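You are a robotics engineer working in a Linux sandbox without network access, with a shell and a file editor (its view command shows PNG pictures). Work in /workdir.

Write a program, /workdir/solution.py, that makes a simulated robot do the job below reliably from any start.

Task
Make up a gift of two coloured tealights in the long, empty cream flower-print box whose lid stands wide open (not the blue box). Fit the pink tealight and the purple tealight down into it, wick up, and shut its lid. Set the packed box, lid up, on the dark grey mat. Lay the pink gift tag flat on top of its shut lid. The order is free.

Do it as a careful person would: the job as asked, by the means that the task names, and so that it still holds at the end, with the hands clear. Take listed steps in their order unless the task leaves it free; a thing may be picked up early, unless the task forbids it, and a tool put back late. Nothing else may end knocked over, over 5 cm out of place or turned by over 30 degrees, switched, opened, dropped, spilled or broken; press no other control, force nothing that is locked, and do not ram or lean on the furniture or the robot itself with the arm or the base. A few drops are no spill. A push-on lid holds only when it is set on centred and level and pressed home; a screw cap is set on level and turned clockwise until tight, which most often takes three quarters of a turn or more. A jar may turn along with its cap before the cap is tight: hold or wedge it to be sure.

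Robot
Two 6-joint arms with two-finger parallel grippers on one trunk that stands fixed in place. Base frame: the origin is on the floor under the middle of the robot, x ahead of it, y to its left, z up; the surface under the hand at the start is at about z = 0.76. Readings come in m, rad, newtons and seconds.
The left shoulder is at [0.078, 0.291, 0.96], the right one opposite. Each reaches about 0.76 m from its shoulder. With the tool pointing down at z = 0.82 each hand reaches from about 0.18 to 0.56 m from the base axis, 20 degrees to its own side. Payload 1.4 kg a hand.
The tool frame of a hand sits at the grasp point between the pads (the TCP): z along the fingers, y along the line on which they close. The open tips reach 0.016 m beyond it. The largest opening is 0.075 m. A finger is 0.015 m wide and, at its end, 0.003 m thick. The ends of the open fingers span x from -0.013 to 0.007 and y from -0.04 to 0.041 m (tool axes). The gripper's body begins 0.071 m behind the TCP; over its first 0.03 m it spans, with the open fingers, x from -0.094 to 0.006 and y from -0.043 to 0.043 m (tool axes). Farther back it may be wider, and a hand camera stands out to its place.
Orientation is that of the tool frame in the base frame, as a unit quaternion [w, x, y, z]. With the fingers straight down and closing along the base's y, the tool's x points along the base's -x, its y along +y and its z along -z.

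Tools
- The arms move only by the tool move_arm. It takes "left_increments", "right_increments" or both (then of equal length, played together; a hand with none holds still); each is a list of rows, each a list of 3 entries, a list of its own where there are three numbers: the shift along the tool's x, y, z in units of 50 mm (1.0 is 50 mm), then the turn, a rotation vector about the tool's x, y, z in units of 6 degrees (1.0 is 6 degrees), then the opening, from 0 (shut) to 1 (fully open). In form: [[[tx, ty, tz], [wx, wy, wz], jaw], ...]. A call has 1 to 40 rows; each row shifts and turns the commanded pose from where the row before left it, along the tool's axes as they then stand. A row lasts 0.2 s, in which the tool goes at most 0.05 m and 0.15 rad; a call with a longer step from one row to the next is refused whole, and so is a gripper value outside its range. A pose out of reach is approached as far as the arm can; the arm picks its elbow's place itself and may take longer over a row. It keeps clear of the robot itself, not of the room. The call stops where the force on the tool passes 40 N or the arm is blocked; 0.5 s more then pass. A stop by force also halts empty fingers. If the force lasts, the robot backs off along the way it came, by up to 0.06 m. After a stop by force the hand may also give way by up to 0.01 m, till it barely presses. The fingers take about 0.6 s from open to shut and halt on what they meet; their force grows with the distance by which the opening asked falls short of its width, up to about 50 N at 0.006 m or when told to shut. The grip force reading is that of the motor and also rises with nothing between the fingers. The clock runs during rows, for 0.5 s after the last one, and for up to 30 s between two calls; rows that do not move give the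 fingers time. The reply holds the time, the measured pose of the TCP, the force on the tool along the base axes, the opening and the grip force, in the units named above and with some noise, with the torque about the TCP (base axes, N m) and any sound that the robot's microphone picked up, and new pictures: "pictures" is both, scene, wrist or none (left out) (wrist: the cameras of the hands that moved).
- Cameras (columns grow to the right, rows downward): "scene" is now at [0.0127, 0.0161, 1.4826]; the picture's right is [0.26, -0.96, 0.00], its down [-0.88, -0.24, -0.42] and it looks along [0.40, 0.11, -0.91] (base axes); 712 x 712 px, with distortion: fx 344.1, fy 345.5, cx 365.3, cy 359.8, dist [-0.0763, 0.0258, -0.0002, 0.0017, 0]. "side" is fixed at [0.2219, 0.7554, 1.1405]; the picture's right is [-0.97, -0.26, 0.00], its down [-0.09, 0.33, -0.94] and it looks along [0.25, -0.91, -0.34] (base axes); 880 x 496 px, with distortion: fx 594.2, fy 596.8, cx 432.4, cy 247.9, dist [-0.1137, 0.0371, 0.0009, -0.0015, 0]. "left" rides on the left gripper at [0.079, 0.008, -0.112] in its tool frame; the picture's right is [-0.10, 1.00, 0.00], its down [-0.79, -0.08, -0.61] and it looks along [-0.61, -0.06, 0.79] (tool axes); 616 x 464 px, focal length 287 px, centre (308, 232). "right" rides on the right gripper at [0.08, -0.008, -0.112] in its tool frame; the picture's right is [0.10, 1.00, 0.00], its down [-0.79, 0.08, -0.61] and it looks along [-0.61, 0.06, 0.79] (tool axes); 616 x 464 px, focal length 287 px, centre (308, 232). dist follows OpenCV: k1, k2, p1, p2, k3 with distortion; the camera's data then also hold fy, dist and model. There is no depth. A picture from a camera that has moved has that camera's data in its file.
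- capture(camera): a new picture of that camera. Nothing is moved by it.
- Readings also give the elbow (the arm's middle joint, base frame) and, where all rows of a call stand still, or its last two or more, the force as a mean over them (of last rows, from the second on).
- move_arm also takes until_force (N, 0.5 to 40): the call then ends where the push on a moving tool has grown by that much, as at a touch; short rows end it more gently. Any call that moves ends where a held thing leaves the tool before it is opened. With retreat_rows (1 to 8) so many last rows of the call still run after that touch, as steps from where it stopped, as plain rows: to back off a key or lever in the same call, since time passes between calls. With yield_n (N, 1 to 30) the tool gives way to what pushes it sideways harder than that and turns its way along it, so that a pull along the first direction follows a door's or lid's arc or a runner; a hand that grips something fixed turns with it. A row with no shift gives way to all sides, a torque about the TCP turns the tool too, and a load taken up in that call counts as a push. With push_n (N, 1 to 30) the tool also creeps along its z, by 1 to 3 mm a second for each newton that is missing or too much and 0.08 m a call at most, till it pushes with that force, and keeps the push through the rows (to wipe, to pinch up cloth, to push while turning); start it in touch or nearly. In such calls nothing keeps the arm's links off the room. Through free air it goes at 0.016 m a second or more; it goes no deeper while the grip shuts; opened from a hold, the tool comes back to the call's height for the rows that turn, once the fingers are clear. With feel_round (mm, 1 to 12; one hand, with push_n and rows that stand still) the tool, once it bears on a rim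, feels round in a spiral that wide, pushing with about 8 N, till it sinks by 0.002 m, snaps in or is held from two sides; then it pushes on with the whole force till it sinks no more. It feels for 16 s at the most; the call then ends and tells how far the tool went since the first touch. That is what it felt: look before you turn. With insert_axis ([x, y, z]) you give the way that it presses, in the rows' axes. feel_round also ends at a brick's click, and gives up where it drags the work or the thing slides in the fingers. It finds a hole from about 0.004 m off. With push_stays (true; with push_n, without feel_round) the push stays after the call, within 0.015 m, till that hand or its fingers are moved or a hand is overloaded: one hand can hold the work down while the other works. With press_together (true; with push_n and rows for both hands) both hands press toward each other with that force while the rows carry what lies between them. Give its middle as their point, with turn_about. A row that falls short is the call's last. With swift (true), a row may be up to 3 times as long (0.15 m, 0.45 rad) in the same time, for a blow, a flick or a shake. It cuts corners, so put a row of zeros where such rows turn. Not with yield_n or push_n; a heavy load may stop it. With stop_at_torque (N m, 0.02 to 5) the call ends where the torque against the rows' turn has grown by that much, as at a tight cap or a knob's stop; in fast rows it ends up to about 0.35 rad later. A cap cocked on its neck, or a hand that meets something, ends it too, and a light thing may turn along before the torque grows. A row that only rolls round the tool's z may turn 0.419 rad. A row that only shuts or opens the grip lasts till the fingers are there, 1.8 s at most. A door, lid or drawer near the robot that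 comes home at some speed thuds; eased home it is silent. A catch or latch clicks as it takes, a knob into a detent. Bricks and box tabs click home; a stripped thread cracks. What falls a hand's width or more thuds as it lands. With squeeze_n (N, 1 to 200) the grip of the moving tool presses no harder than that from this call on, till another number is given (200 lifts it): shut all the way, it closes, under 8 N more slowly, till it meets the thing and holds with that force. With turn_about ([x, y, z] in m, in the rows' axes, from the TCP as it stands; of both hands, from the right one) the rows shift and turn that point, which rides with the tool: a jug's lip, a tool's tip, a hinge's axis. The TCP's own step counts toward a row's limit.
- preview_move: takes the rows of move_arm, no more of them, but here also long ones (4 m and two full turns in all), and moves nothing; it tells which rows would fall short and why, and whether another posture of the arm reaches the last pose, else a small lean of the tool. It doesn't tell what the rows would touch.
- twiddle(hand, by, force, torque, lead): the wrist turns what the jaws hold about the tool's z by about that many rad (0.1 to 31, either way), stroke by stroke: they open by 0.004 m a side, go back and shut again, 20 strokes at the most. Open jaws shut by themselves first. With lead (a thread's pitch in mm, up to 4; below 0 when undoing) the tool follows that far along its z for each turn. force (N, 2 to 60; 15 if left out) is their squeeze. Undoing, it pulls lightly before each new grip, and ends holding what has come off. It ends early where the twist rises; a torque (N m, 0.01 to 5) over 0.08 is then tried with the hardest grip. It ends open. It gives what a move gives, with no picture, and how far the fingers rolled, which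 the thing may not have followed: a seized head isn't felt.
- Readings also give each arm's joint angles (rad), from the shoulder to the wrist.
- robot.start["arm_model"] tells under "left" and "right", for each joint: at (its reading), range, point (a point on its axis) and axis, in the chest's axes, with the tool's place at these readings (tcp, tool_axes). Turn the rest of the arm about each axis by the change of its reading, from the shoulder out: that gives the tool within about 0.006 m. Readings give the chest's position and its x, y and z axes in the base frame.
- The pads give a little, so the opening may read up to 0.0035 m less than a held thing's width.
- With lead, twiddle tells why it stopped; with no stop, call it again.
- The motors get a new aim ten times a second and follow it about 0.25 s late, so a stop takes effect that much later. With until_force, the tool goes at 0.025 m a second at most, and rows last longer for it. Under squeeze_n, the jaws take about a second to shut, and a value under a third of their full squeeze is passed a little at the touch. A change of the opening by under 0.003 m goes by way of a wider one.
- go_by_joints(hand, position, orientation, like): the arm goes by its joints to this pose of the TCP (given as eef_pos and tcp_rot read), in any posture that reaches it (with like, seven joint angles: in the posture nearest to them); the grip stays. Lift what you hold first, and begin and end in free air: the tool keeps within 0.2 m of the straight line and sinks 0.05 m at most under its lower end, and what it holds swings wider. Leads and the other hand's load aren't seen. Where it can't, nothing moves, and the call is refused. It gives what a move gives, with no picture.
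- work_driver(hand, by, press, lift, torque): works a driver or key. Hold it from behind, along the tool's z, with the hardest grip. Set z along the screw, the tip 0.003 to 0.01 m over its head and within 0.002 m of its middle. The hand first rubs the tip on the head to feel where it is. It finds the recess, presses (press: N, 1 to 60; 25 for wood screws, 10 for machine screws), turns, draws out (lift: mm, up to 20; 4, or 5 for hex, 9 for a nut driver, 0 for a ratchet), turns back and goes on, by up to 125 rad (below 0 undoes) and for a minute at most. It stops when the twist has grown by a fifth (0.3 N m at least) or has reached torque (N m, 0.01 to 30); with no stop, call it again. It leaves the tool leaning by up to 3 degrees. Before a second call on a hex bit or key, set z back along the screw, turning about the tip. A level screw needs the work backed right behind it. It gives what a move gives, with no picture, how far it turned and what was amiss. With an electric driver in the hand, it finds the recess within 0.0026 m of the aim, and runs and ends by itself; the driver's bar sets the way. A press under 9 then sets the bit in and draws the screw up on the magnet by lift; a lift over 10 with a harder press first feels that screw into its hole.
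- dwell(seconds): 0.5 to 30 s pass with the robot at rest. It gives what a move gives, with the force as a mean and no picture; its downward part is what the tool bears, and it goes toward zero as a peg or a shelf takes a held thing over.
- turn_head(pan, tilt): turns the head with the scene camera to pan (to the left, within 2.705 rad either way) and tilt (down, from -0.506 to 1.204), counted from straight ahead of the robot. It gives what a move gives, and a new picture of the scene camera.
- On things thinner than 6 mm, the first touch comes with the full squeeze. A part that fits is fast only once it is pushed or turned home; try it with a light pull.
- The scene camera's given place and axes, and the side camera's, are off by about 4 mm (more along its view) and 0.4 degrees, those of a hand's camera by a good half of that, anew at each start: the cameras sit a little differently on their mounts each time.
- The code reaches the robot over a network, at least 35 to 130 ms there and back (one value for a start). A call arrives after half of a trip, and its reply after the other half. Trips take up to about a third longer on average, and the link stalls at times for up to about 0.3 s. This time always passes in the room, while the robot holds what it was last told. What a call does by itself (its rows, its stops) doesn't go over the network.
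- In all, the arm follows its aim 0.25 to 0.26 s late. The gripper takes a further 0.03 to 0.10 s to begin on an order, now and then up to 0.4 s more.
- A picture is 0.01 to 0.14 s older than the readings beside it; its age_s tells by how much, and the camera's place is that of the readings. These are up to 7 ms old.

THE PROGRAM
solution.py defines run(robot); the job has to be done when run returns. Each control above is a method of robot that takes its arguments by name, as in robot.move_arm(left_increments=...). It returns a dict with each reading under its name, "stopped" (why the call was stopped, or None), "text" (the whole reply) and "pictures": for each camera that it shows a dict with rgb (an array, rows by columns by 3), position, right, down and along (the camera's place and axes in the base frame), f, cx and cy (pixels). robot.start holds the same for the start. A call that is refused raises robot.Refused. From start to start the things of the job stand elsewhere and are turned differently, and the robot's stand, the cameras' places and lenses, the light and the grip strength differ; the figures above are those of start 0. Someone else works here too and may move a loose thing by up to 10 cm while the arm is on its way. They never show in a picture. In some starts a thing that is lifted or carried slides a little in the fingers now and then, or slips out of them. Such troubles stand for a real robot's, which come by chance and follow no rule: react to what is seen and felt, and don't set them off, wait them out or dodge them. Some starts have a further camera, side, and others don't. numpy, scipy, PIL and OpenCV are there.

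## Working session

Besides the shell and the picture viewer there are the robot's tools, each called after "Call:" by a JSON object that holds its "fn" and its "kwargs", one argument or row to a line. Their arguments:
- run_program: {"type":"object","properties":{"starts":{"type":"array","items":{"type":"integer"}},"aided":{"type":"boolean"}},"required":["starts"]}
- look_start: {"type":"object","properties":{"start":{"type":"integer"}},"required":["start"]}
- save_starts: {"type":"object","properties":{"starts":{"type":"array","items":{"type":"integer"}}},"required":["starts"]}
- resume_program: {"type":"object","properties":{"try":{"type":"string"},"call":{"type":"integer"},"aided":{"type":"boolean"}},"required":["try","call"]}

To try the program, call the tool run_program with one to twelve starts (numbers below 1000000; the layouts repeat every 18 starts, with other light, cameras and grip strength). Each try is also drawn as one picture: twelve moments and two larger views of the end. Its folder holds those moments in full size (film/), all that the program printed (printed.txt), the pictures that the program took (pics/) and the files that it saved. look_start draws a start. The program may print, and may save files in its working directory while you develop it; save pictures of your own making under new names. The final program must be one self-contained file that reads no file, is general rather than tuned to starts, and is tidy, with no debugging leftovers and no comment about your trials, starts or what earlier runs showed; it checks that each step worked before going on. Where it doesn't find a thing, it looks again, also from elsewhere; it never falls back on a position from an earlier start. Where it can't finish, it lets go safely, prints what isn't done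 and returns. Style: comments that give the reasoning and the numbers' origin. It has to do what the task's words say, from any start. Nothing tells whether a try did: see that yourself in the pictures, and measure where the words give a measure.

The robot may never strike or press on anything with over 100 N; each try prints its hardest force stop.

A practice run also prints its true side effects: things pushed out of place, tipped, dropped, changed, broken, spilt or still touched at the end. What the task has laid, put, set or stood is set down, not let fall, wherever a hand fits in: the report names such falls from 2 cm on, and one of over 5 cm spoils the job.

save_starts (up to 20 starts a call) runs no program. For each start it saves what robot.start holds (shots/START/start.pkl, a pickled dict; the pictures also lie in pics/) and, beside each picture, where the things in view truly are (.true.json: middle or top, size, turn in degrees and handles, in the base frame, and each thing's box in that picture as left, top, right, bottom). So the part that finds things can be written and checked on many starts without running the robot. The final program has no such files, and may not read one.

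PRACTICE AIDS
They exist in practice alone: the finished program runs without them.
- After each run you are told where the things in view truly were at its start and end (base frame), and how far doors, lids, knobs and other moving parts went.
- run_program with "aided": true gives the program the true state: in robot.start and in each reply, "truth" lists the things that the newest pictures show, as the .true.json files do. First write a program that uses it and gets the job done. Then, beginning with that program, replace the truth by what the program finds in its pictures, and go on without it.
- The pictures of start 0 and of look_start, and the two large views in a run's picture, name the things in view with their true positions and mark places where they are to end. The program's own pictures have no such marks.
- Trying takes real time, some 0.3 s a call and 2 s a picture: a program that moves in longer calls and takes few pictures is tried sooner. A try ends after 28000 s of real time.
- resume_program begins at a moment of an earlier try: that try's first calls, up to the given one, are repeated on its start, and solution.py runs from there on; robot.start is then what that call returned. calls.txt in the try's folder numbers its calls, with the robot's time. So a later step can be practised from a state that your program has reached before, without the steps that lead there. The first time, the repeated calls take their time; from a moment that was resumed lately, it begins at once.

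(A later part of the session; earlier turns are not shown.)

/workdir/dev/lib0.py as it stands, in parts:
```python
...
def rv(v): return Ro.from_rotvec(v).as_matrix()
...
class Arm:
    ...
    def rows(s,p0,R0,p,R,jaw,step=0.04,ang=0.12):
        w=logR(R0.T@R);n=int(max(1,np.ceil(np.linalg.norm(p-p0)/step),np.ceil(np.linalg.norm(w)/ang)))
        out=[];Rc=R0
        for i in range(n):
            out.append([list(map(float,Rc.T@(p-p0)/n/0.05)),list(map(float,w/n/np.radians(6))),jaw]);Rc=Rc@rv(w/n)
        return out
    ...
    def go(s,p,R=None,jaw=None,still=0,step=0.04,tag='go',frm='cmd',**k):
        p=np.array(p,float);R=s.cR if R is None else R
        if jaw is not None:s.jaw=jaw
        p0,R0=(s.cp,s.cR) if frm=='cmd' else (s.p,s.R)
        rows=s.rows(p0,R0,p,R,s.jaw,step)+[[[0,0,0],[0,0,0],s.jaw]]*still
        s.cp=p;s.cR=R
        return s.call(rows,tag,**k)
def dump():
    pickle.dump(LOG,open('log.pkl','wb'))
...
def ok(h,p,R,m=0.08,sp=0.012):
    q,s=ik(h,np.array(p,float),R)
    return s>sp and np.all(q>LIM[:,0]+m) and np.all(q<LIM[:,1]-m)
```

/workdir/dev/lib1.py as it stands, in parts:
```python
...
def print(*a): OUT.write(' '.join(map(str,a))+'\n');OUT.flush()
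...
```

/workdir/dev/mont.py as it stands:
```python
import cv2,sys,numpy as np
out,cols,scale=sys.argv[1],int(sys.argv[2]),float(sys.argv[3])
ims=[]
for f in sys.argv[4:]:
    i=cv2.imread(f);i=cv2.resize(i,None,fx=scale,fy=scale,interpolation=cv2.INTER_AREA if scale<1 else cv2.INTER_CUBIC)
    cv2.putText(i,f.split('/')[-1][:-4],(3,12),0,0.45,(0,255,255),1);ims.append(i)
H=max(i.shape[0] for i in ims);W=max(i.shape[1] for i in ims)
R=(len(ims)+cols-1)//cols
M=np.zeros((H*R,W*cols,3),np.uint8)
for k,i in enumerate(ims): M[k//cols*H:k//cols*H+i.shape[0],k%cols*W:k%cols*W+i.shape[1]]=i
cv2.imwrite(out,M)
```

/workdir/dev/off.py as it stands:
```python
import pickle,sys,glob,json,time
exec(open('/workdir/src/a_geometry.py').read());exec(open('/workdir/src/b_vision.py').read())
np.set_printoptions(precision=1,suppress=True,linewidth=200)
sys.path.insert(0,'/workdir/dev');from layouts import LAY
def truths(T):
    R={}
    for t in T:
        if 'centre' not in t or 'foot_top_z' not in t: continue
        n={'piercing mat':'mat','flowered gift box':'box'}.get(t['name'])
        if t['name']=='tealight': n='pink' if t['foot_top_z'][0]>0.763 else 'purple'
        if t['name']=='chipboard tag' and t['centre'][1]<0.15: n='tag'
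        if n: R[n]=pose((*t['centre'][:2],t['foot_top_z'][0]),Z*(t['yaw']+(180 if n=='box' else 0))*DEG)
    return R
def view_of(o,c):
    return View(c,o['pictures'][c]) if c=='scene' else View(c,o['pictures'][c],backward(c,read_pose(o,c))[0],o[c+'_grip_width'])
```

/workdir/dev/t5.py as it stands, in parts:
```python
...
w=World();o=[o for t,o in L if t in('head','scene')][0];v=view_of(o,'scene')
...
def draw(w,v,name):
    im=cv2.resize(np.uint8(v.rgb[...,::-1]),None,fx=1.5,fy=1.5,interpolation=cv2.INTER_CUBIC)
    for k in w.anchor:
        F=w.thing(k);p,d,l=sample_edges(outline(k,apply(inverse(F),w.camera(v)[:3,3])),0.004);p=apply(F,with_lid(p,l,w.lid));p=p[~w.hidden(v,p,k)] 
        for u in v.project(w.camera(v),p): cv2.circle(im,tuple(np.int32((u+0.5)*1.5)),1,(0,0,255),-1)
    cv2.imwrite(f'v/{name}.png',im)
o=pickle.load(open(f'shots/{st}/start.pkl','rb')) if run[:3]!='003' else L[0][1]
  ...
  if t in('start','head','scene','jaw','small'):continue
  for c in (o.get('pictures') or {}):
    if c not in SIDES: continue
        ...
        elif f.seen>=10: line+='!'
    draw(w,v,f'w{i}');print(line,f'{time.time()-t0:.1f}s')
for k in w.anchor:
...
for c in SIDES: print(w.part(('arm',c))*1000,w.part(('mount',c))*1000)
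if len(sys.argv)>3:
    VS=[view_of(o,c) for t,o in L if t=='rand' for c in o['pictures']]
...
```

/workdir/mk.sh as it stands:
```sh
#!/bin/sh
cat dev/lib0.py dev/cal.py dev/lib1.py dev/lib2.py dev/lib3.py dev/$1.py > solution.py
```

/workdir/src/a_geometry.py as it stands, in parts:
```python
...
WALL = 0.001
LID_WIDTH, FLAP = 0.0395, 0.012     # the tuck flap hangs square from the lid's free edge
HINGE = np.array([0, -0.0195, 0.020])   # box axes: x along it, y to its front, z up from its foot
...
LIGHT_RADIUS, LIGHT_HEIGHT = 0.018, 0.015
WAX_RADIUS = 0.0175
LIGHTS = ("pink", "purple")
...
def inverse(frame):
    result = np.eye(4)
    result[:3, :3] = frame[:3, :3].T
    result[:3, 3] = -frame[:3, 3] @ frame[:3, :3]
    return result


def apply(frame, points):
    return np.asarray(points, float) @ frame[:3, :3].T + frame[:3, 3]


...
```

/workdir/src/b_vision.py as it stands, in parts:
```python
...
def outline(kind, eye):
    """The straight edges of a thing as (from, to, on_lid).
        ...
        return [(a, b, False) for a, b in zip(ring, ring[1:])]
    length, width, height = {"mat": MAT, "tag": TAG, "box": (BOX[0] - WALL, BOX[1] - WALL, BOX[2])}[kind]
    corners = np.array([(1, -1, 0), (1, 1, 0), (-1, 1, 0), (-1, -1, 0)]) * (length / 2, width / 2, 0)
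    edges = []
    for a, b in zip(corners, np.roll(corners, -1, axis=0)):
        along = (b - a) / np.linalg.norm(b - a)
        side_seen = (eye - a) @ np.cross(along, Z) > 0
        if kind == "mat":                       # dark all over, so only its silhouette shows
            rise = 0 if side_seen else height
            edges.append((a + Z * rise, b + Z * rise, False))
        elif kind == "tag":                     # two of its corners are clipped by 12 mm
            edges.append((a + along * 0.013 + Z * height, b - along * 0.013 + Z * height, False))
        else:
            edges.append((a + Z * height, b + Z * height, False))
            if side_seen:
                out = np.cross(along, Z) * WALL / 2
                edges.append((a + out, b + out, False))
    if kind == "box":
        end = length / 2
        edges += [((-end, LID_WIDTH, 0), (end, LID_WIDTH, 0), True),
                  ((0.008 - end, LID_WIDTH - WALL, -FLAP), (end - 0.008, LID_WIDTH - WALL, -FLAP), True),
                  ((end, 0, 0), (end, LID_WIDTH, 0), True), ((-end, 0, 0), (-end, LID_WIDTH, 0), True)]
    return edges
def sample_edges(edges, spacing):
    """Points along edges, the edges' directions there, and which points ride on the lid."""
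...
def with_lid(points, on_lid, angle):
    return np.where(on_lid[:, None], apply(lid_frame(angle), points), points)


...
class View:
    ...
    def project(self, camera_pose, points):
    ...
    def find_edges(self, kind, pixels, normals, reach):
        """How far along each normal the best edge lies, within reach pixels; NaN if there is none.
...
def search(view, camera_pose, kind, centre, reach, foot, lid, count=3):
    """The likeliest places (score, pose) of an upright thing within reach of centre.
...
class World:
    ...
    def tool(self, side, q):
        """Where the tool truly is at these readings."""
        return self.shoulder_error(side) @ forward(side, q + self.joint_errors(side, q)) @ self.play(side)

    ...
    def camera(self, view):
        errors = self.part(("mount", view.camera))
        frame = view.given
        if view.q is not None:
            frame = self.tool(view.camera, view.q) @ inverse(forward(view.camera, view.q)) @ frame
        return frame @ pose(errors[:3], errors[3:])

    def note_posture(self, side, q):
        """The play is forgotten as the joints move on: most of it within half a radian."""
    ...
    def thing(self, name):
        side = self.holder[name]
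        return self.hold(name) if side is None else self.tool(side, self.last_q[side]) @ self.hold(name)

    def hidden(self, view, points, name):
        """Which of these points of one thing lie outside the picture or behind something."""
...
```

```bash
cd /workdir && sed -i 's/LID_WIDTH, FLAP = 0.0395, 0.012 /LID_WIDTH, FLAP = 0.0395, 0.0085/' src/a_geometry.py && cat > dev/t6.py <<'E'
sys_argv=__import__('sys').argv
exec(open('/workdir/dev/t5.py').read().split("if len(sys.argv)>3")[0].replace('print(line','(line').replace("draw(w,v,f'w{i}');",''))
R={}
for v in [view_of(o,c) for t,o in L if t=='rand' for c in o['pictures']]:
    w.note_posture(v.camera,v.q);ww=w
    for k in ('mat','tag','pink','purple','box'):
        f=ww.fit(v,k,(6,4,2,1.5))
        if f.support>0.6: ww=f.world
    for k in ('box','pink','purple','mat','tag'):
      F=ww.thing(k);C=ww.camera(v)
      for e in outline(k,apply(inverse(F),C[:3,3])):
        p,d,l=sample_edges([e],0.004);P=apply(F,with_lid(p,l,ww.lid));ok=~ww.hidden(v,P,k)
        if ok.sum()<1:continue
        h=v.project(C,P[ok]);t=v.project(C,apply(F,with_lid(p+d*1e-4,l,ww.lid))[ok])-h;n=t[:,::-1]*(1,-1)/np.linalg.norm(t,axis=1)[:,None]
        g=v.find_edges(k,h,n,3)
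        J=np.array([((v.project(C,apply(F,with_lid(p+a*1e-3,l,ww.lid))[ok])-h)*n).sum(1) for a in np.eye(3)]).T
        if k in LIGHTS: J=(J[:,:2]*p[ok,:2]/WAX_RADIUS).sum(1)[:,None]*[1,0,0]+J*[0,0,1]
        key=(k,) if k in LIGHTS else (k,tuple(np.round((np.array(e[0])+e[1])/2*1000,1).tolist()),e[2])
        R.setdefault(key,[]).append(np.c_[g,J])
np.set_printoptions(precision=2)
for k,a in R.items():
    a=np.vstack(a);ok=np.isfinite(a[:,0]);g,J=a[ok,0],a[ok,1:];x=np.zeros(3)
    for it in range(10):
        wt=1/(1+((g-J@x)/0.7)**2)**2;x=np.linalg.solve(J.T@(J*wt[:,None])+np.eye(3)*3,J.T@(wt*g))
    print(k,len(a),'found',ok.mean().round(2),'inl',np.mean(np.abs(g)<1.3).round(2),'shift mm',x,'inl after',np.mean(np.abs(g-J@x)<1.3).round(2),'mad',np.median(np.abs(g-J@x)).round(2))
E
python3 dev/t6.py 003_start0 0 | tail -28;python3 dev/t6.py 003_start13 13 | tail -36
```

```text
121.39552769381393
[ -5.3   5.6  11.9  13.1 -27.5  14.3   3.6  -1.7   0.9   2.8 -19.4   1.7   7.3   9.1   0.    0.3  -0.2   1.9  -0.2  -2.3] [-3.1  0.7  1.   1.8 -2.2 -0.7]
[ -4.6   8.7   7.2  47.2   0.8 -31.9  10.3   1.2  -1.3  -4.5 -21.7  -0.3  11.5  14.9  -0.   -0.8   0.6   1.7   0.6  -1. ] [-2.2 -2.5 -0.4  2.8 -2.  -0.6]
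('box', (80.5, 0.0, 19.0), False) 79 found 1.0 inl 0.75 shift mm [-0.42  0.   -0.3 ] inl after 0.89 mad 0.68
('box', (0.0, 19.5, 19.0), False) 506 found 0.98 inl 0.91 shift mm [ 0.   -0.26  0.28] inl after 0.91 mad 0.26
('box', (-80.5, 0.0, 19.0), False) 93 found 1.0 inl 0.9 shift mm [ 0.24 -0.    0.19] inl after 0.82 mad 0.46
('box', (-81.0, 0.0, 0.0), False) 52 found 1.0 inl 0.94 shift mm [-0.38 -0.    0.23] inl after 0.94 mad 0.28
('box', (0.0, -19.5, 19.0), False) 746 found 0.82 inl 0.51 shift mm [-0.    0.16  0.51] inl after 0.55 mad 1.05
('box', (0.0, -20.0, 0.0), False) 878 found 0.95 inl 0.82 shift mm [ 0.    0.04 -0.29] inl after 0.8 mad 0.35
('box', (0.0, 39.5, 0.0), True) 710 found 1.0 inl 0.93 shift mm [-0.   -0.05 -0.  ] inl after 0.93 mad 0.24
('box', (0.0, 38.5, -8.5), True) 606 found 1.0 inl 0.87 shift mm [0.   0.22 0.12] inl after 0.87 mad 0.24
('box', (80.5, 19.8, 0.0), True) 187 found 0.98 inl 0.73 shift mm [0.1  0.   0.12] inl after 0.72 mad 0.52
('box', (-80.5, 19.8, 0.0), True) 163 found 0.99 inl 0.7 shift mm [-1.13  0.    0.26] inl after 0.84 mad 0.37
('pink',) 455 found 1.0 inl 1.0 shift mm [-0.09  0.   -0.03] inl after 1.0 mad 0.2
('purple',) 437 found 1.0 inl 1.0 shift mm [-0.32  0.   -0.07] inl after 1.0 mad 0.22
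('mat', (0.0, 50.0, 9.0), False) 159 found 1.0 inl 1.0 shift mm [ 0.    0.08 -0.34] inl after 1.0 mad 0.11
('mat', (-62.5, 0.0, 9.0), False) 394 found 1.0 inl 0.99 shift mm [-0.05  0.   -0.05] inl after 0.99 mad 0.08
('mat', (0.0, -50.0, 9.0), False) 331 found 1.0 inl 1.0 shift mm [ 0.   -0.13 -0.27] inl after 1.0 mad 0.11
('mat', (62.5, 0.0, 0.0), False) 56 found 1.0 inl 1.0 shift mm [ 0.02 -0.    0.11] inl after 1.0 mad 0.12
('mat', (0.0, -50.0, 0.0), False) 49 found 1.0 inl 1.0 shift mm [0.   0.11 0.29] inl after 1.0 mad 0.18
('tag', (0.0, 25.0, 1.0), False) 229 found 1.0 inl 0.99 shift mm [-0.   -0.04 -0.05] inl after 0.99 mad 0.11
('tag', (-45.0, 0.0, 1.0), False) 70 found 1.0 inl 1.0 shift mm [-0.04  0.   -0.04] inl after 1.0 mad 0.17
('tag', (45.0, 0.0, 1.0), False) 72 found 0.99 inl 1.0 shift mm [0.05 0.   0.09] inl after 1.0 mad 0.15
('tag', (0.0, -25.0, 1.0), False) 176 found 1.0 inl 1.0 shift mm [-0.    0.03  0.02] inl after 1.0 mad 0.03
('mat', (0.0, 50.0, 0.0), False) 245 found 1.0 inl 1.0 shift mm [-0.   -0.02  0.11] inl after 1.0 mad 0.13
('mat', (62.5, 0.0, 9.0), False) 118 found 0.99 inl 0.99 shift mm [ 0.07 -0.   -0.12] inl after 0.99 mad 0.17
('mat', (-62.5, 0.0, 0.0), False) 55 found 1.0 inl 0.96 shift mm [ 0.01 -0.    0.05] inl after 0.96 mad 0.22
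('box', (81.0, 0.0, 0.0), False) 43 found 1.0 inl 1.0 shift mm [-0.08  0.    0.35] inl after 1.0 mad 0.43
purple 1.0 (1.0, 32, np.float64(0.2902775315487014))
left (1.0, 72, np.float64(3.4536052701220936)) [-0.6  2.7 -3.6 -0.9 -0.3  0.3]
right (1.0, 72, np.float64(1.87785924024713)) [ 1.3 -0.8  3.3  0.2  0.6  0.7]
mat [9.  0.2 0.1] 0.1 [3.2 3.3 0.3 2.1 2.1 6.  0. ]
box [10.6 -0.1  2.2] -0.4 [4.1 3.2 0.5 3.3 2.4 6.5 5.3]
tag [ 9.1 -1.  -0.5] 0.4 [3.1 3.4 0.3 2.9 2.4 6.1 0. ]
pink [10.6 -1.   1.2] -9.0 [3.3 4.1 0.6 3.3 3.2 0.  0. ]
purple [10.5  1.7  0.2] 36.0 [3.4 3.8 0.3 3.3 3.2 0.  0. ]
121.83108321708299
[  8.5   3.3   8.6 -22.8  27.3  37.6   3.6  -0.1   0.4   9.4 -22.9   4.2   9.1   3.4   0.1   0.4   0.   -0.6  -2.    1.3] [-0.5  2.8 -4.  -1.1 -1.3  0.1]
[ 11.5   5.6   5.8 -30.3  26.5  17.3   1.7  -2.8   0.1   2.5 -17.9   5.1   4.2   3.7   0.7   0.   -0.4  -1.3   0.7   0.9] [ 1.4 -0.6  2.9  0.9  0.   0.3]
('purple',) 570 found 1.0 inl 1.0 shift mm [-0.22  0.   -0.05] inl after 1.0 mad 0.21
('mat', (62.5, 0.0, 9.0), False) 503 found 1.0 inl 0.99 shift mm [ 0.09 -0.   -0.12] inl after 0.99 mad 0.09
('mat', (0.0, 50.0, 0.0), False) 149 found 1.0 inl 1.0 shift mm [-0.   -0.    0.26] inl after 1.0 mad 0.12
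('mat', (-62.5, 0.0, 0.0), False) 191 found 0.99 inl 0.99 shift mm [-0.05  0.    0.2 ] inl after 0.99 mad 0.06
('mat', (0.0, -50.0, 9.0), False) 293 found 1.0 inl 1.0 shift mm [ 0.   -0.13 -0.37] inl after 1.0 mad 0.12
('tag', (45.0, 0.0, 1.0), False) 73 found 1.0 inl 1.0 shift mm [0.02 0.   0.07] inl after 1.0 mad 0.21
('tag', (0.0, -25.0, 1.0), False) 258 found 1.0 inl 1.0 shift mm [0.   0.03 0.07] inl after 1.0 mad 0.17
('box', (0.0, -19.5, 19.0), False) 782 found 0.87 inl 0.56 shift mm [0.   0.57 0.56] inl after 0.65 mad 0.81
('box', (0.0, -20.0, 0.0), False) 848 found 0.98 inl 0.91 shift mm [ 0.   -0.06 -0.17] inl after 0.88 mad 0.15
('box', (0.0, 39.5, 0.0), True) 640 found 1.0 inl 0.95 shift mm [ 0.   -0.18 -0.05] inl after 0.95 mad 0.22
('box', (0.0, 38.5, -8.5), True) 547 found 1.0 inl 0.92 shift mm [0.   0.24 0.07] inl after 0.92 mad 0.25
('box', (80.5, 19.8, 0.0), True) 148 found 0.99 inl 0.85 shift mm [ 0.47  0.   -0.07] inl after 0.88 mad 0.23
('pink',) 411 found 1.0 inl 0.99 shift mm [-0.28  0.   -0.04] inl after 0.99 mad 0.2
('mat', (0.0, 50.0, 9.0), False) 366 found 0.99 inl 1.0 shift mm [ 0.    0.1  -0.31] inl after 1.0 mad 0.13
('box', (80.5, 0.0, 19.0), False) 53 found 1.0 inl 0.94 shift mm [-0.41 -0.    0.07] inl after 0.92 mad 0.23
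('box', (0.0, 19.5, 19.0), False) 302 found 0.99 inl 0.9 shift mm [ 0.   -0.16  0.15] inl after 0.9 mad 0.25
('box', (-80.5, 0.0, 19.0), False) 79 found 1.0 inl 0.89 shift mm [ 0.23 -0.    0.09] inl after 0.71 mad 0.77
('box', (-81.0, 0.0, 0.0), False) 84 found 1.0 inl 1.0 shift mm [-0.12 -0.   -0.2 ] inl after 0.99 mad 0.16
('box', (-80.5, 19.8, 0.0), True) 142 found 0.99 inl 0.76 shift mm [-0.33 -0.    0.27] inl after 0.77 mad 0.44
('mat', (-62.5, 0.0, 9.0), False) 81 found 1.0 inl 1.0 shift mm [-0.05 -0.    0.06] inl after 1.0 mad 0.13
('tag', (0.0, 25.0, 1.0), False) 135 found 1.0 inl 1.0 shift mm [-0.   -0.02 -0.08] inl after 1.0 mad 0.15
('tag', (-45.0, 0.0, 1.0), False) 57 found 1.0 inl 1.0 shift mm [-0.07 -0.   -0.02] inl after 1.0 mad 0.09
('mat', (0.0, -50.0, 0.0), False) 309 found 1.0 inl 1.0 shift mm [-0.   -0.03  0.37] inl after 1.0 mad 0.13
('mat', (62.5, 0.0, 0.0), False) 23 found 1.0 inl 1.0 shift mm [0.05 0.   0.03] inl after 1.0 mad 0.2
('box', (81.0, 0.0, 0.0), False) 37 found 1.0 inl 1.0 shift mm [ 0.11  0.   -0.09] inl after 1.0 mad 0.13
```

```bash
cd /workdir && python3 - <<'E'
s=open('src/b_vision.py').read()
s=s.replace('''            rise = 0 if side_seen else height
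''','''            rise = 0.0004 if side_seen else height - 0.0004     # its edges are a little rounded
''')
s=s.replace('''            edges.append((a + Z * height, b + Z * height, False))
            if side_seen:''','''            if along[0] < 0.5:                  # the hinge's fold shows too faintly
                edges.append((a + Z * height, b + Z * height, False))
            if side_seen:''')
open('src/b_vision.py','w').write(s)
E
sed -i 's/WAX_RADIUS = 0.0175/WAX_RADIUS = 0.0173/' src/a_geometry.py
cat runs/016_start0/out.txt | tail -5 | cut -c1-420
cat > dev/e16.py <<'E'
def run(robot):
    L=Arm(robot,'left');R=Arm(robot,'right');R.go([0.12,-0.55,0.98],tool(-75,0));L.go([0.36,0.1,0.9],tool(0,0))
    rng=np.random.default_rng(0);out=[]
    while len(out)<450:
        y,z,yaw,lean,roll=rng.uniform(-0.15,0.35),rng.uniform(0.77,0.88),rng.uniform(-160,70),rng.uniform(-10,40),rng.choice([0,0,28,-28])
        Rt=rv([0,0,np.radians(yaw)])@rv([np.radians(roll),0,0])@tool(0,lean)
        xs=[x for x in np.arange(0.40,0.13,-0.01) if ok('left',[x,y,z],Rt,0.04,0.006)]
        if len(xs)<8 or np.abs(np.diff(xs)).max()>0.011 or xs[0]<0.33 or xs[-1]>0.24: continue
        a=np.array([xs[0],y,z]);rows=L.rows(L.cp,L.cR,a,Rt,1.0,1.0,0.5);n=len(rows)
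        rows+=L.rows(a,Rt,np.array([xs[-1],y,z]),Rt,1.0,0.01001)
        o=robot.preview_move(left_increments=rows);out.append((y,z,Rt,xs,n,o['text']))
    pickle.dump(out,open('chest.pkl','wb'))
E
./mk.sh e16
```

```text
-90 20 -28 0.79 25 left hand would fall short: row 13, 14, 15, 16, 17, 18, 19, 20, 21, 22, 23, 24, 25 (row 13: the arm would meet the robot's body; short by 0.012 m and 0.0 rad; no clear posture reaches the last pose from here)
-45 20 0 0.79 25 left hand would fall short: row 15, 16, 17, 18, 19, 20, 21, 22, 23, 24, 25 (row 15: the arm would meet the robot's body; short by 0.008 m and 0.0 rad; no clear posture reaches the last pose from here)
0 0 0 0.86 25 left hand would fall short: row 21, 22, 23, 24, 25 (row 21: the arm would meet the robot's body; short by 0.011 m and 0.0 rad; no clear posture reaches the last pose from here)
0 20 0 0.86 25 left hand would fall short: row 21, 22, 23, 24, 25 (row 21: the arm would meet the robot's body; short by 0.009 m and 0.0 rad; no clear posture reaches the last pose from here)
-140 10 0 0.79 25 left hand would fall short: row 11, 12, 13, 14, 15, 16, 17, 18, 19, 20, 21, 22, 23, 24, 25 (row 11: the arm would meet the robot's body; short by 0.003 m and 0.0 rad; no clear posture reaches the last pose from here)
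```

Call:
{"fn": "run_program", "kwargs": {
  "starts": [0],
  "aided": true
}}

```text
start 0: the program ran to its end; ended at 66 s after 452 calls; force stops 0; side effects: none; picture: runs/017_start0/film.png
truly, at the start (base frame, m): tealight middle [0.5, -0.063, 0.772], turned -110.0 degrees; flowered gift box top [0.485, 0.055, 0.766], turned 99.0 degrees; tealight middle [0.516, 0.274, 0.767], turned -159.0 degrees; flowered gift box lid middle [0.455, 0.05, 0.805], turned to 120.2 degrees (shut 0.0, open 135.0); flowered gift box middle [0.485, 0.055, 0.774], turned 99.0 degrees; piercing mat top [0.312, 0.18, 0.769], turned 148.0 degrees; chipboard tag middle [0.333, -0.18, 0.761], turned 6.0 degrees; piercing mat middle [0.312, 0.18, 0.764], turned 152.0 degrees; peach paper sheet middle [0.495, -0.4, 0.76], its own corners [[0.417, -0.298, 0.761], [0.425, -0.508, 0.76], [0.573, -0.502, 0.76], [0.565, -0.293, 0.76]], 100% lying open; powdered tag middle [0.455, -0.625, 0.761], turned -85.0 degrees; ribbon middle [0.55, 0.137, 0.771], its own corners [[0.52, 0.152, 0.776], [0.52, 0.152, 0.767], [0.531, 0.107, 0.767], [0.53, 0.107, 0.776]], 13% lying open; peach ribbon spool middle [0.552, 0.137, 0.771], turned -90.0 degrees; chipboard tag middle [0.465, 0.4, 0.761], turned -82.0 degrees; grid pad middle [0.57, 0.002, 0.762], turned -90.0 degrees; paper piercer middle [0.582, 0.034, 0.77], turned -64.0 degrees; rubber stamp middle [0.63, -0.44, 0.773], turned -80.0 degrees
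truly, at the end (base frame, m): tealight middle [0.5, -0.063, 0.772], turned -110.0 degrees; flowered gift box top [0.485, 0.055, 0.766], turned 99.0 degrees; tealight middle [0.516, 0.274, 0.767], turned -159.0 degrees; flowered gift box lid middle [0.455, 0.05, 0.805], turned to 120.2 degrees (shut 0.0, open 135.0); flowered gift box middle [0.485, 0.055, 0.774], turned 99.0 degrees; piercing mat top [0.312, 0.18, 0.769], turned 148.0 degrees; chipboard tag middle [0.333, -0.18, 0.761], turned 6.0 degrees; piercing mat middle [0.312, 0.18, 0.764], turned 152.0 degrees; ribbon middle [0.55, 0.137, 0.771], its own corners [[0.52, 0.152, 0.776], [0.52, 0.152, 0.767], [0.531, 0.107, 0.767], [0.53, 0.107, 0.776]], 13% lying open; peach ribbon spool middle [0.552, 0.137, 0.771], turned -90.0 degrees; grid pad middle [0.57, 0.002, 0.762], turned -90.0 degrees; paper piercer middle [0.582, 0.034, 0.77], turned -64.0 degrees; bone folder middle [0.529, -0.107, 0.768], turned -148.0 degrees; ball stylus middle [0.559, -0.132, 0.77], turned -164.0 degrees; chipboard tag middle [0.465, 0.4, 0.761], turned -82.0 degrees; finished gift middle [0.646, -0.042, 0.782], turned -132.0 degrees
truly, parts that move: flowered gift box lid turns from 0 (shut) to 135 (open) degrees: 120.2 at the start, 120.2 to 120.2 on the way, 120.2 at the end
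```

```bash
cd /workdir && cat > dev/ch.py <<'E'
exec(open('/workdir/dev/off.py').read())
import re
from scipy.optimize import least_squares
D=[];why={}
for y,z,R,xs,n,t in pickle.load(open('runs/017_start0/chest.pkl','rb')):
    m=re.search(r'\(row (\d+): ([^;]*);',t);why[m and m[2]]=why.get(m and m[2],0)+1
    if m and (int(m[1])<=n or 'body' not in m[2]): why['skip']=why.get('skip',0)+1;continue
    T=np.eye(4);T[:3,:3]=R
    if m: T[:3,3]=xs[0]-0.01*(int(m[1])-n)+0.005,y,z
    else: T[:3,3]=xs[-1],y,z
    D.append((T,bool(m)))
print(why,len(D),sum(h for _,h in D))
Ts=np.array([T for T,h in D]);H=np.array([h for T,h in D])
def gaps(p,full=False):
    x0,zt,zb,yh=p[:4];S=p[4:].reshape(-1,4)
    P=np.einsum('nij,kj->nki',Ts[:,:3,:3],S[:,:3])+Ts[:,None,:3,3]
    d=np.stack([P[...,0]-x0,np.maximum(P[...,2]-zt,zb-P[...,2]),np.abs(P[...,1])-yh],-1)
    g=np.linalg.norm(np.maximum(d,0),axis=-1)+np.minimum(d.max(-1),0)-S[:,3]
    return g if full else g.min(1)
p0=np.array([0.15,0.87,0.80,0.3, 0.085,0,-0.12,0.025, -0.044,0.03,-0.09,0.04, -0.044,-0.03,-0.09,0.04, -0.044,0,-0.166,0.04, 0,0,0,0.015])
f=lambda p:np.r_[np.where(H,gaps(p),np.minimum(gaps(p),0))*1000/4,(p-p0)/0.03]
r=least_squares(f,p0,loss='soft_l1');p=r.x
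np.set_printoptions(precision=3);print(p[:4]);print(p[4:].reshape(-1,4));g=gaps(p)
print(np.percentile(g[H]*1000,[0,1,5,25,50,75,95,99,100]),np.percentile(g[~H]*1000,[0,1,5,25]));print(np.bincount(gaps(p,True).argmin(1)[H]))
for i in np.argsort(-g*H)[:12]: print(Ts[i,:3,3],Ts[i,:3,0],Ts[i,:3,2],round(g[i]*1000),gaps(p,True)[i].argmin())
E
python3 dev/ch.py
```

```text
{"the arm would meet the robot's body": 433, None: 16, 'joint 4 at its end (1 is at the shoulder)': 1, 'skip': 1} 449 433
[0.143 0.846 0.817 0.385]
[[ 0.082  0.007 -0.12   0.039]
 [-0.023  0.026 -0.035  0.063]
 [-0.051 -0.022 -0.078  0.074]
 [-0.044  0.    -0.166  0.04 ]
 [-0.007 -0.028 -0.01   0.044]]
[-14.219 -11.975  -8.119  -3.542  -0.182   3.329  15.918  30.723  48.343] [-9.751 -9.048 -6.238 -2.638]
[ 88  92  81   0 172]
[0.235 0.28  0.849] [-0.963 -0.214 -0.163] [ 0.159  0.035 -0.987] 48 1
[0.235 0.223 0.849] [-0.964 -0.262 -0.034] [ 0.152 -0.445 -0.882] 43 1
[0.205 0.191 0.873] [-0.967  0.254 -0.019] [-0.103 -0.458 -0.883] 36 4
[0.215 0.191 0.863] [-0.914  0.326 -0.24 ] [ 0.036 -0.526 -0.85 ] 34 4
[0.235 0.34  0.845] [-0.861  0.355 -0.365] [ 0.484  0.346 -0.804] 31 0
[0.265 0.342 0.862] [-0.78  -0.269 -0.565] [ 0.535  0.184 -0.825] 30 0
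[0.215 0.192 0.835] [-0.98   0.028 -0.195] [ 0.157 -0.483 -0.861] 30 1
[0.215 0.264 0.83 ] [-0.968  0.217 -0.125] [ 0.211  0.438 -0.874] 29 4
[0.235 0.306 0.837] [-0.928 -0.267 -0.261] [ 0.353 -0.404 -0.844] 29 0
[0.235 0.27  0.824] [-0.853 -0.521  0.027] [ 0.224 -0.413 -0.883] 29 1
[0.215 0.276 0.817] [-0.97   0.24   0.037] [-0.036  0.009 -0.999] 28 4
[0.255 0.325 0.859] [-0.845  0.235 -0.479] [ 0.534  0.407 -0.741] 27 0
```

```bash
cd /workdir && cat >> dev/ch.py <<'E'
print('-----')
def gaps(p,full=False):
    x0,zt,zb,rs=p[:4];S=p[4:].reshape(-1,4);S=np.vstack([S,S*(1,-1,1,1)])
    P=np.einsum('nij,kj->nki',Ts[:,:3,:3],S[:,:3])+Ts[:,None,:3,3]
    d=np.stack([P[...,0]-x0,np.maximum(P[...,2]-zt,zb-P[...,2])],-1)
    g=np.linalg.norm(np.maximum(d,0),axis=-1)+np.minimum(d.max(-1),0)
    g=np.minimum(g,np.hypot(P[...,0]-0.06,P[...,1]-0.3)-rs)-S[:,3]
    return g if full else g.min(1)
p0=np.array([0.147,0.85,0.82,0.05, 0.082,0,-0.12,0.035, -0.044,0.03,-0.09,0.05, -0.02,0.04,-0.03,0.03])
f=lambda p:np.r_[np.where(H,gaps(p),np.minimum(gaps(p),0))*1000/4,(p-p0)/0.01]
r=least_squares(f,p0,loss='soft_l1');p=r.x
print(p[:4]);print(p[4:].reshape(-1,4));g=gaps(p)
print(np.percentile(g[H]*1000,[0,1,5,25,50,75,95,99,100]),np.percentile(g[~H]*1000,[0,1,5,25]));print(np.bincount(gaps(p,True).argmin(1)[H]))
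for i in np.argsort(-g*H)[:12]: print(Ts[i,:3,3],Ts[i,:3,0],Ts[i,:3,2],round(g[i]*1000),gaps(p,True)[i].argmin())
E
python3 dev/ch.py | sed -n '/-----/,$p'
```

```text
-----
[0.138 0.843 0.821 0.031]
[[ 0.09   0.002 -0.12   0.036]
 [-0.046  0.017 -0.078  0.083]
 [-0.007  0.033 -0.012  0.046]]
[-17.739 -13.392  -8.663  -3.195  -0.013   3.778  11.133  13.862  16.955] [-9.991 -9.44  -7.236 -0.128]
[ 62  16  65  50  85 155]
[0.175 0.133 0.879] [-0.933  0.319 -0.169] [-0.014 -0.499 -0.867] 17 0
[0.215 0.288 0.836] [-0.93  -0.368  0.011] [-0.01  -0.004 -1.   ] 17 0
[0.235 0.223 0.849] [-0.964 -0.262 -0.034] [ 0.152 -0.445 -0.882] 17 0
[0.225 0.176 0.797] [-0.563 -0.8   -0.208] [ 0.119  0.17  -0.978] 15 1
[0.255 0.344 0.79 ] [-0.413 -0.761 -0.501] [ 0.239  0.44  -0.866] 14 0
[0.235 0.28  0.849] [-0.963 -0.214 -0.163] [ 0.159  0.035 -0.987] 14 0
[ 0.205 -0.128  0.855] [-0.34   0.771 -0.539] [-0.329 -0.634 -0.7  ] 13 5
[0.225 0.083 0.833] [-0.751  0.607 -0.26 ] [ 0.483  0.235 -0.844] 13 4
[0.215 0.264 0.83 ] [-0.968  0.217 -0.125] [ 0.211  0.438 -0.874] 13 0
[ 0.225 -0.13   0.848] [-0.628  0.629 -0.459] [ 0.649  0.098 -0.754] 13 4
[ 0.275 -0.127  0.806] [0.824 0.566 0.021] [ 0.017  0.012 -1.   ] 13 4
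[0.215 0.289 0.842] [-0.951  0.279  0.129] [ 0.024  0.486 -0.873] 13 0
```

```bash
cd /workdir && ls runs/013_start0/pics/*.png runs/012_start0/pics/*.png | tr '\n' ' '; f=$(ls runs/013_start0/pics/*left.png); set -- $f; python3 dev/mont.py v/m.png 3 1 $2 $4 $8 ${13} ${16} $(ls runs/012_start0/pics/*right.png | tail -1)
```

```text
runs/012_start0/pics/019_left.png runs/012_start0/pics/019_scene.png runs/012_start0/pics/020_left.png runs/012_start0/pics/025_left.png runs/012_start0/pics/027_left.png runs/012_start0/pics/036_right.png runs/012_start0/pics/036_scene.png runs/012_start0/pics/041_right.png runs/012_start0/pics/043_right.png runs/013_start0/pics/048_left.png runs/013_start0/pics/048_scene.png runs/013_start0/pics/050_left.png runs/013_start0/pics/051_left.png runs/013_start0/pics/052_left.png runs/013_start0/pics/054_left.png runs/013_start0/pics/055_left.png runs/013_start0/pics/056_left.png runs/013_start0/pics/057_left.png runs/013_start0/pics/059_left.png runs/013_start0/pics/060_left.png runs/013_start0/pics/061_left.png runs/013_start0/pics/062_left.png runs/013_start0/pics/063_left.png runs/013_start0/pics/065_left.png runs/013_start0/pics/066_left.png 
```

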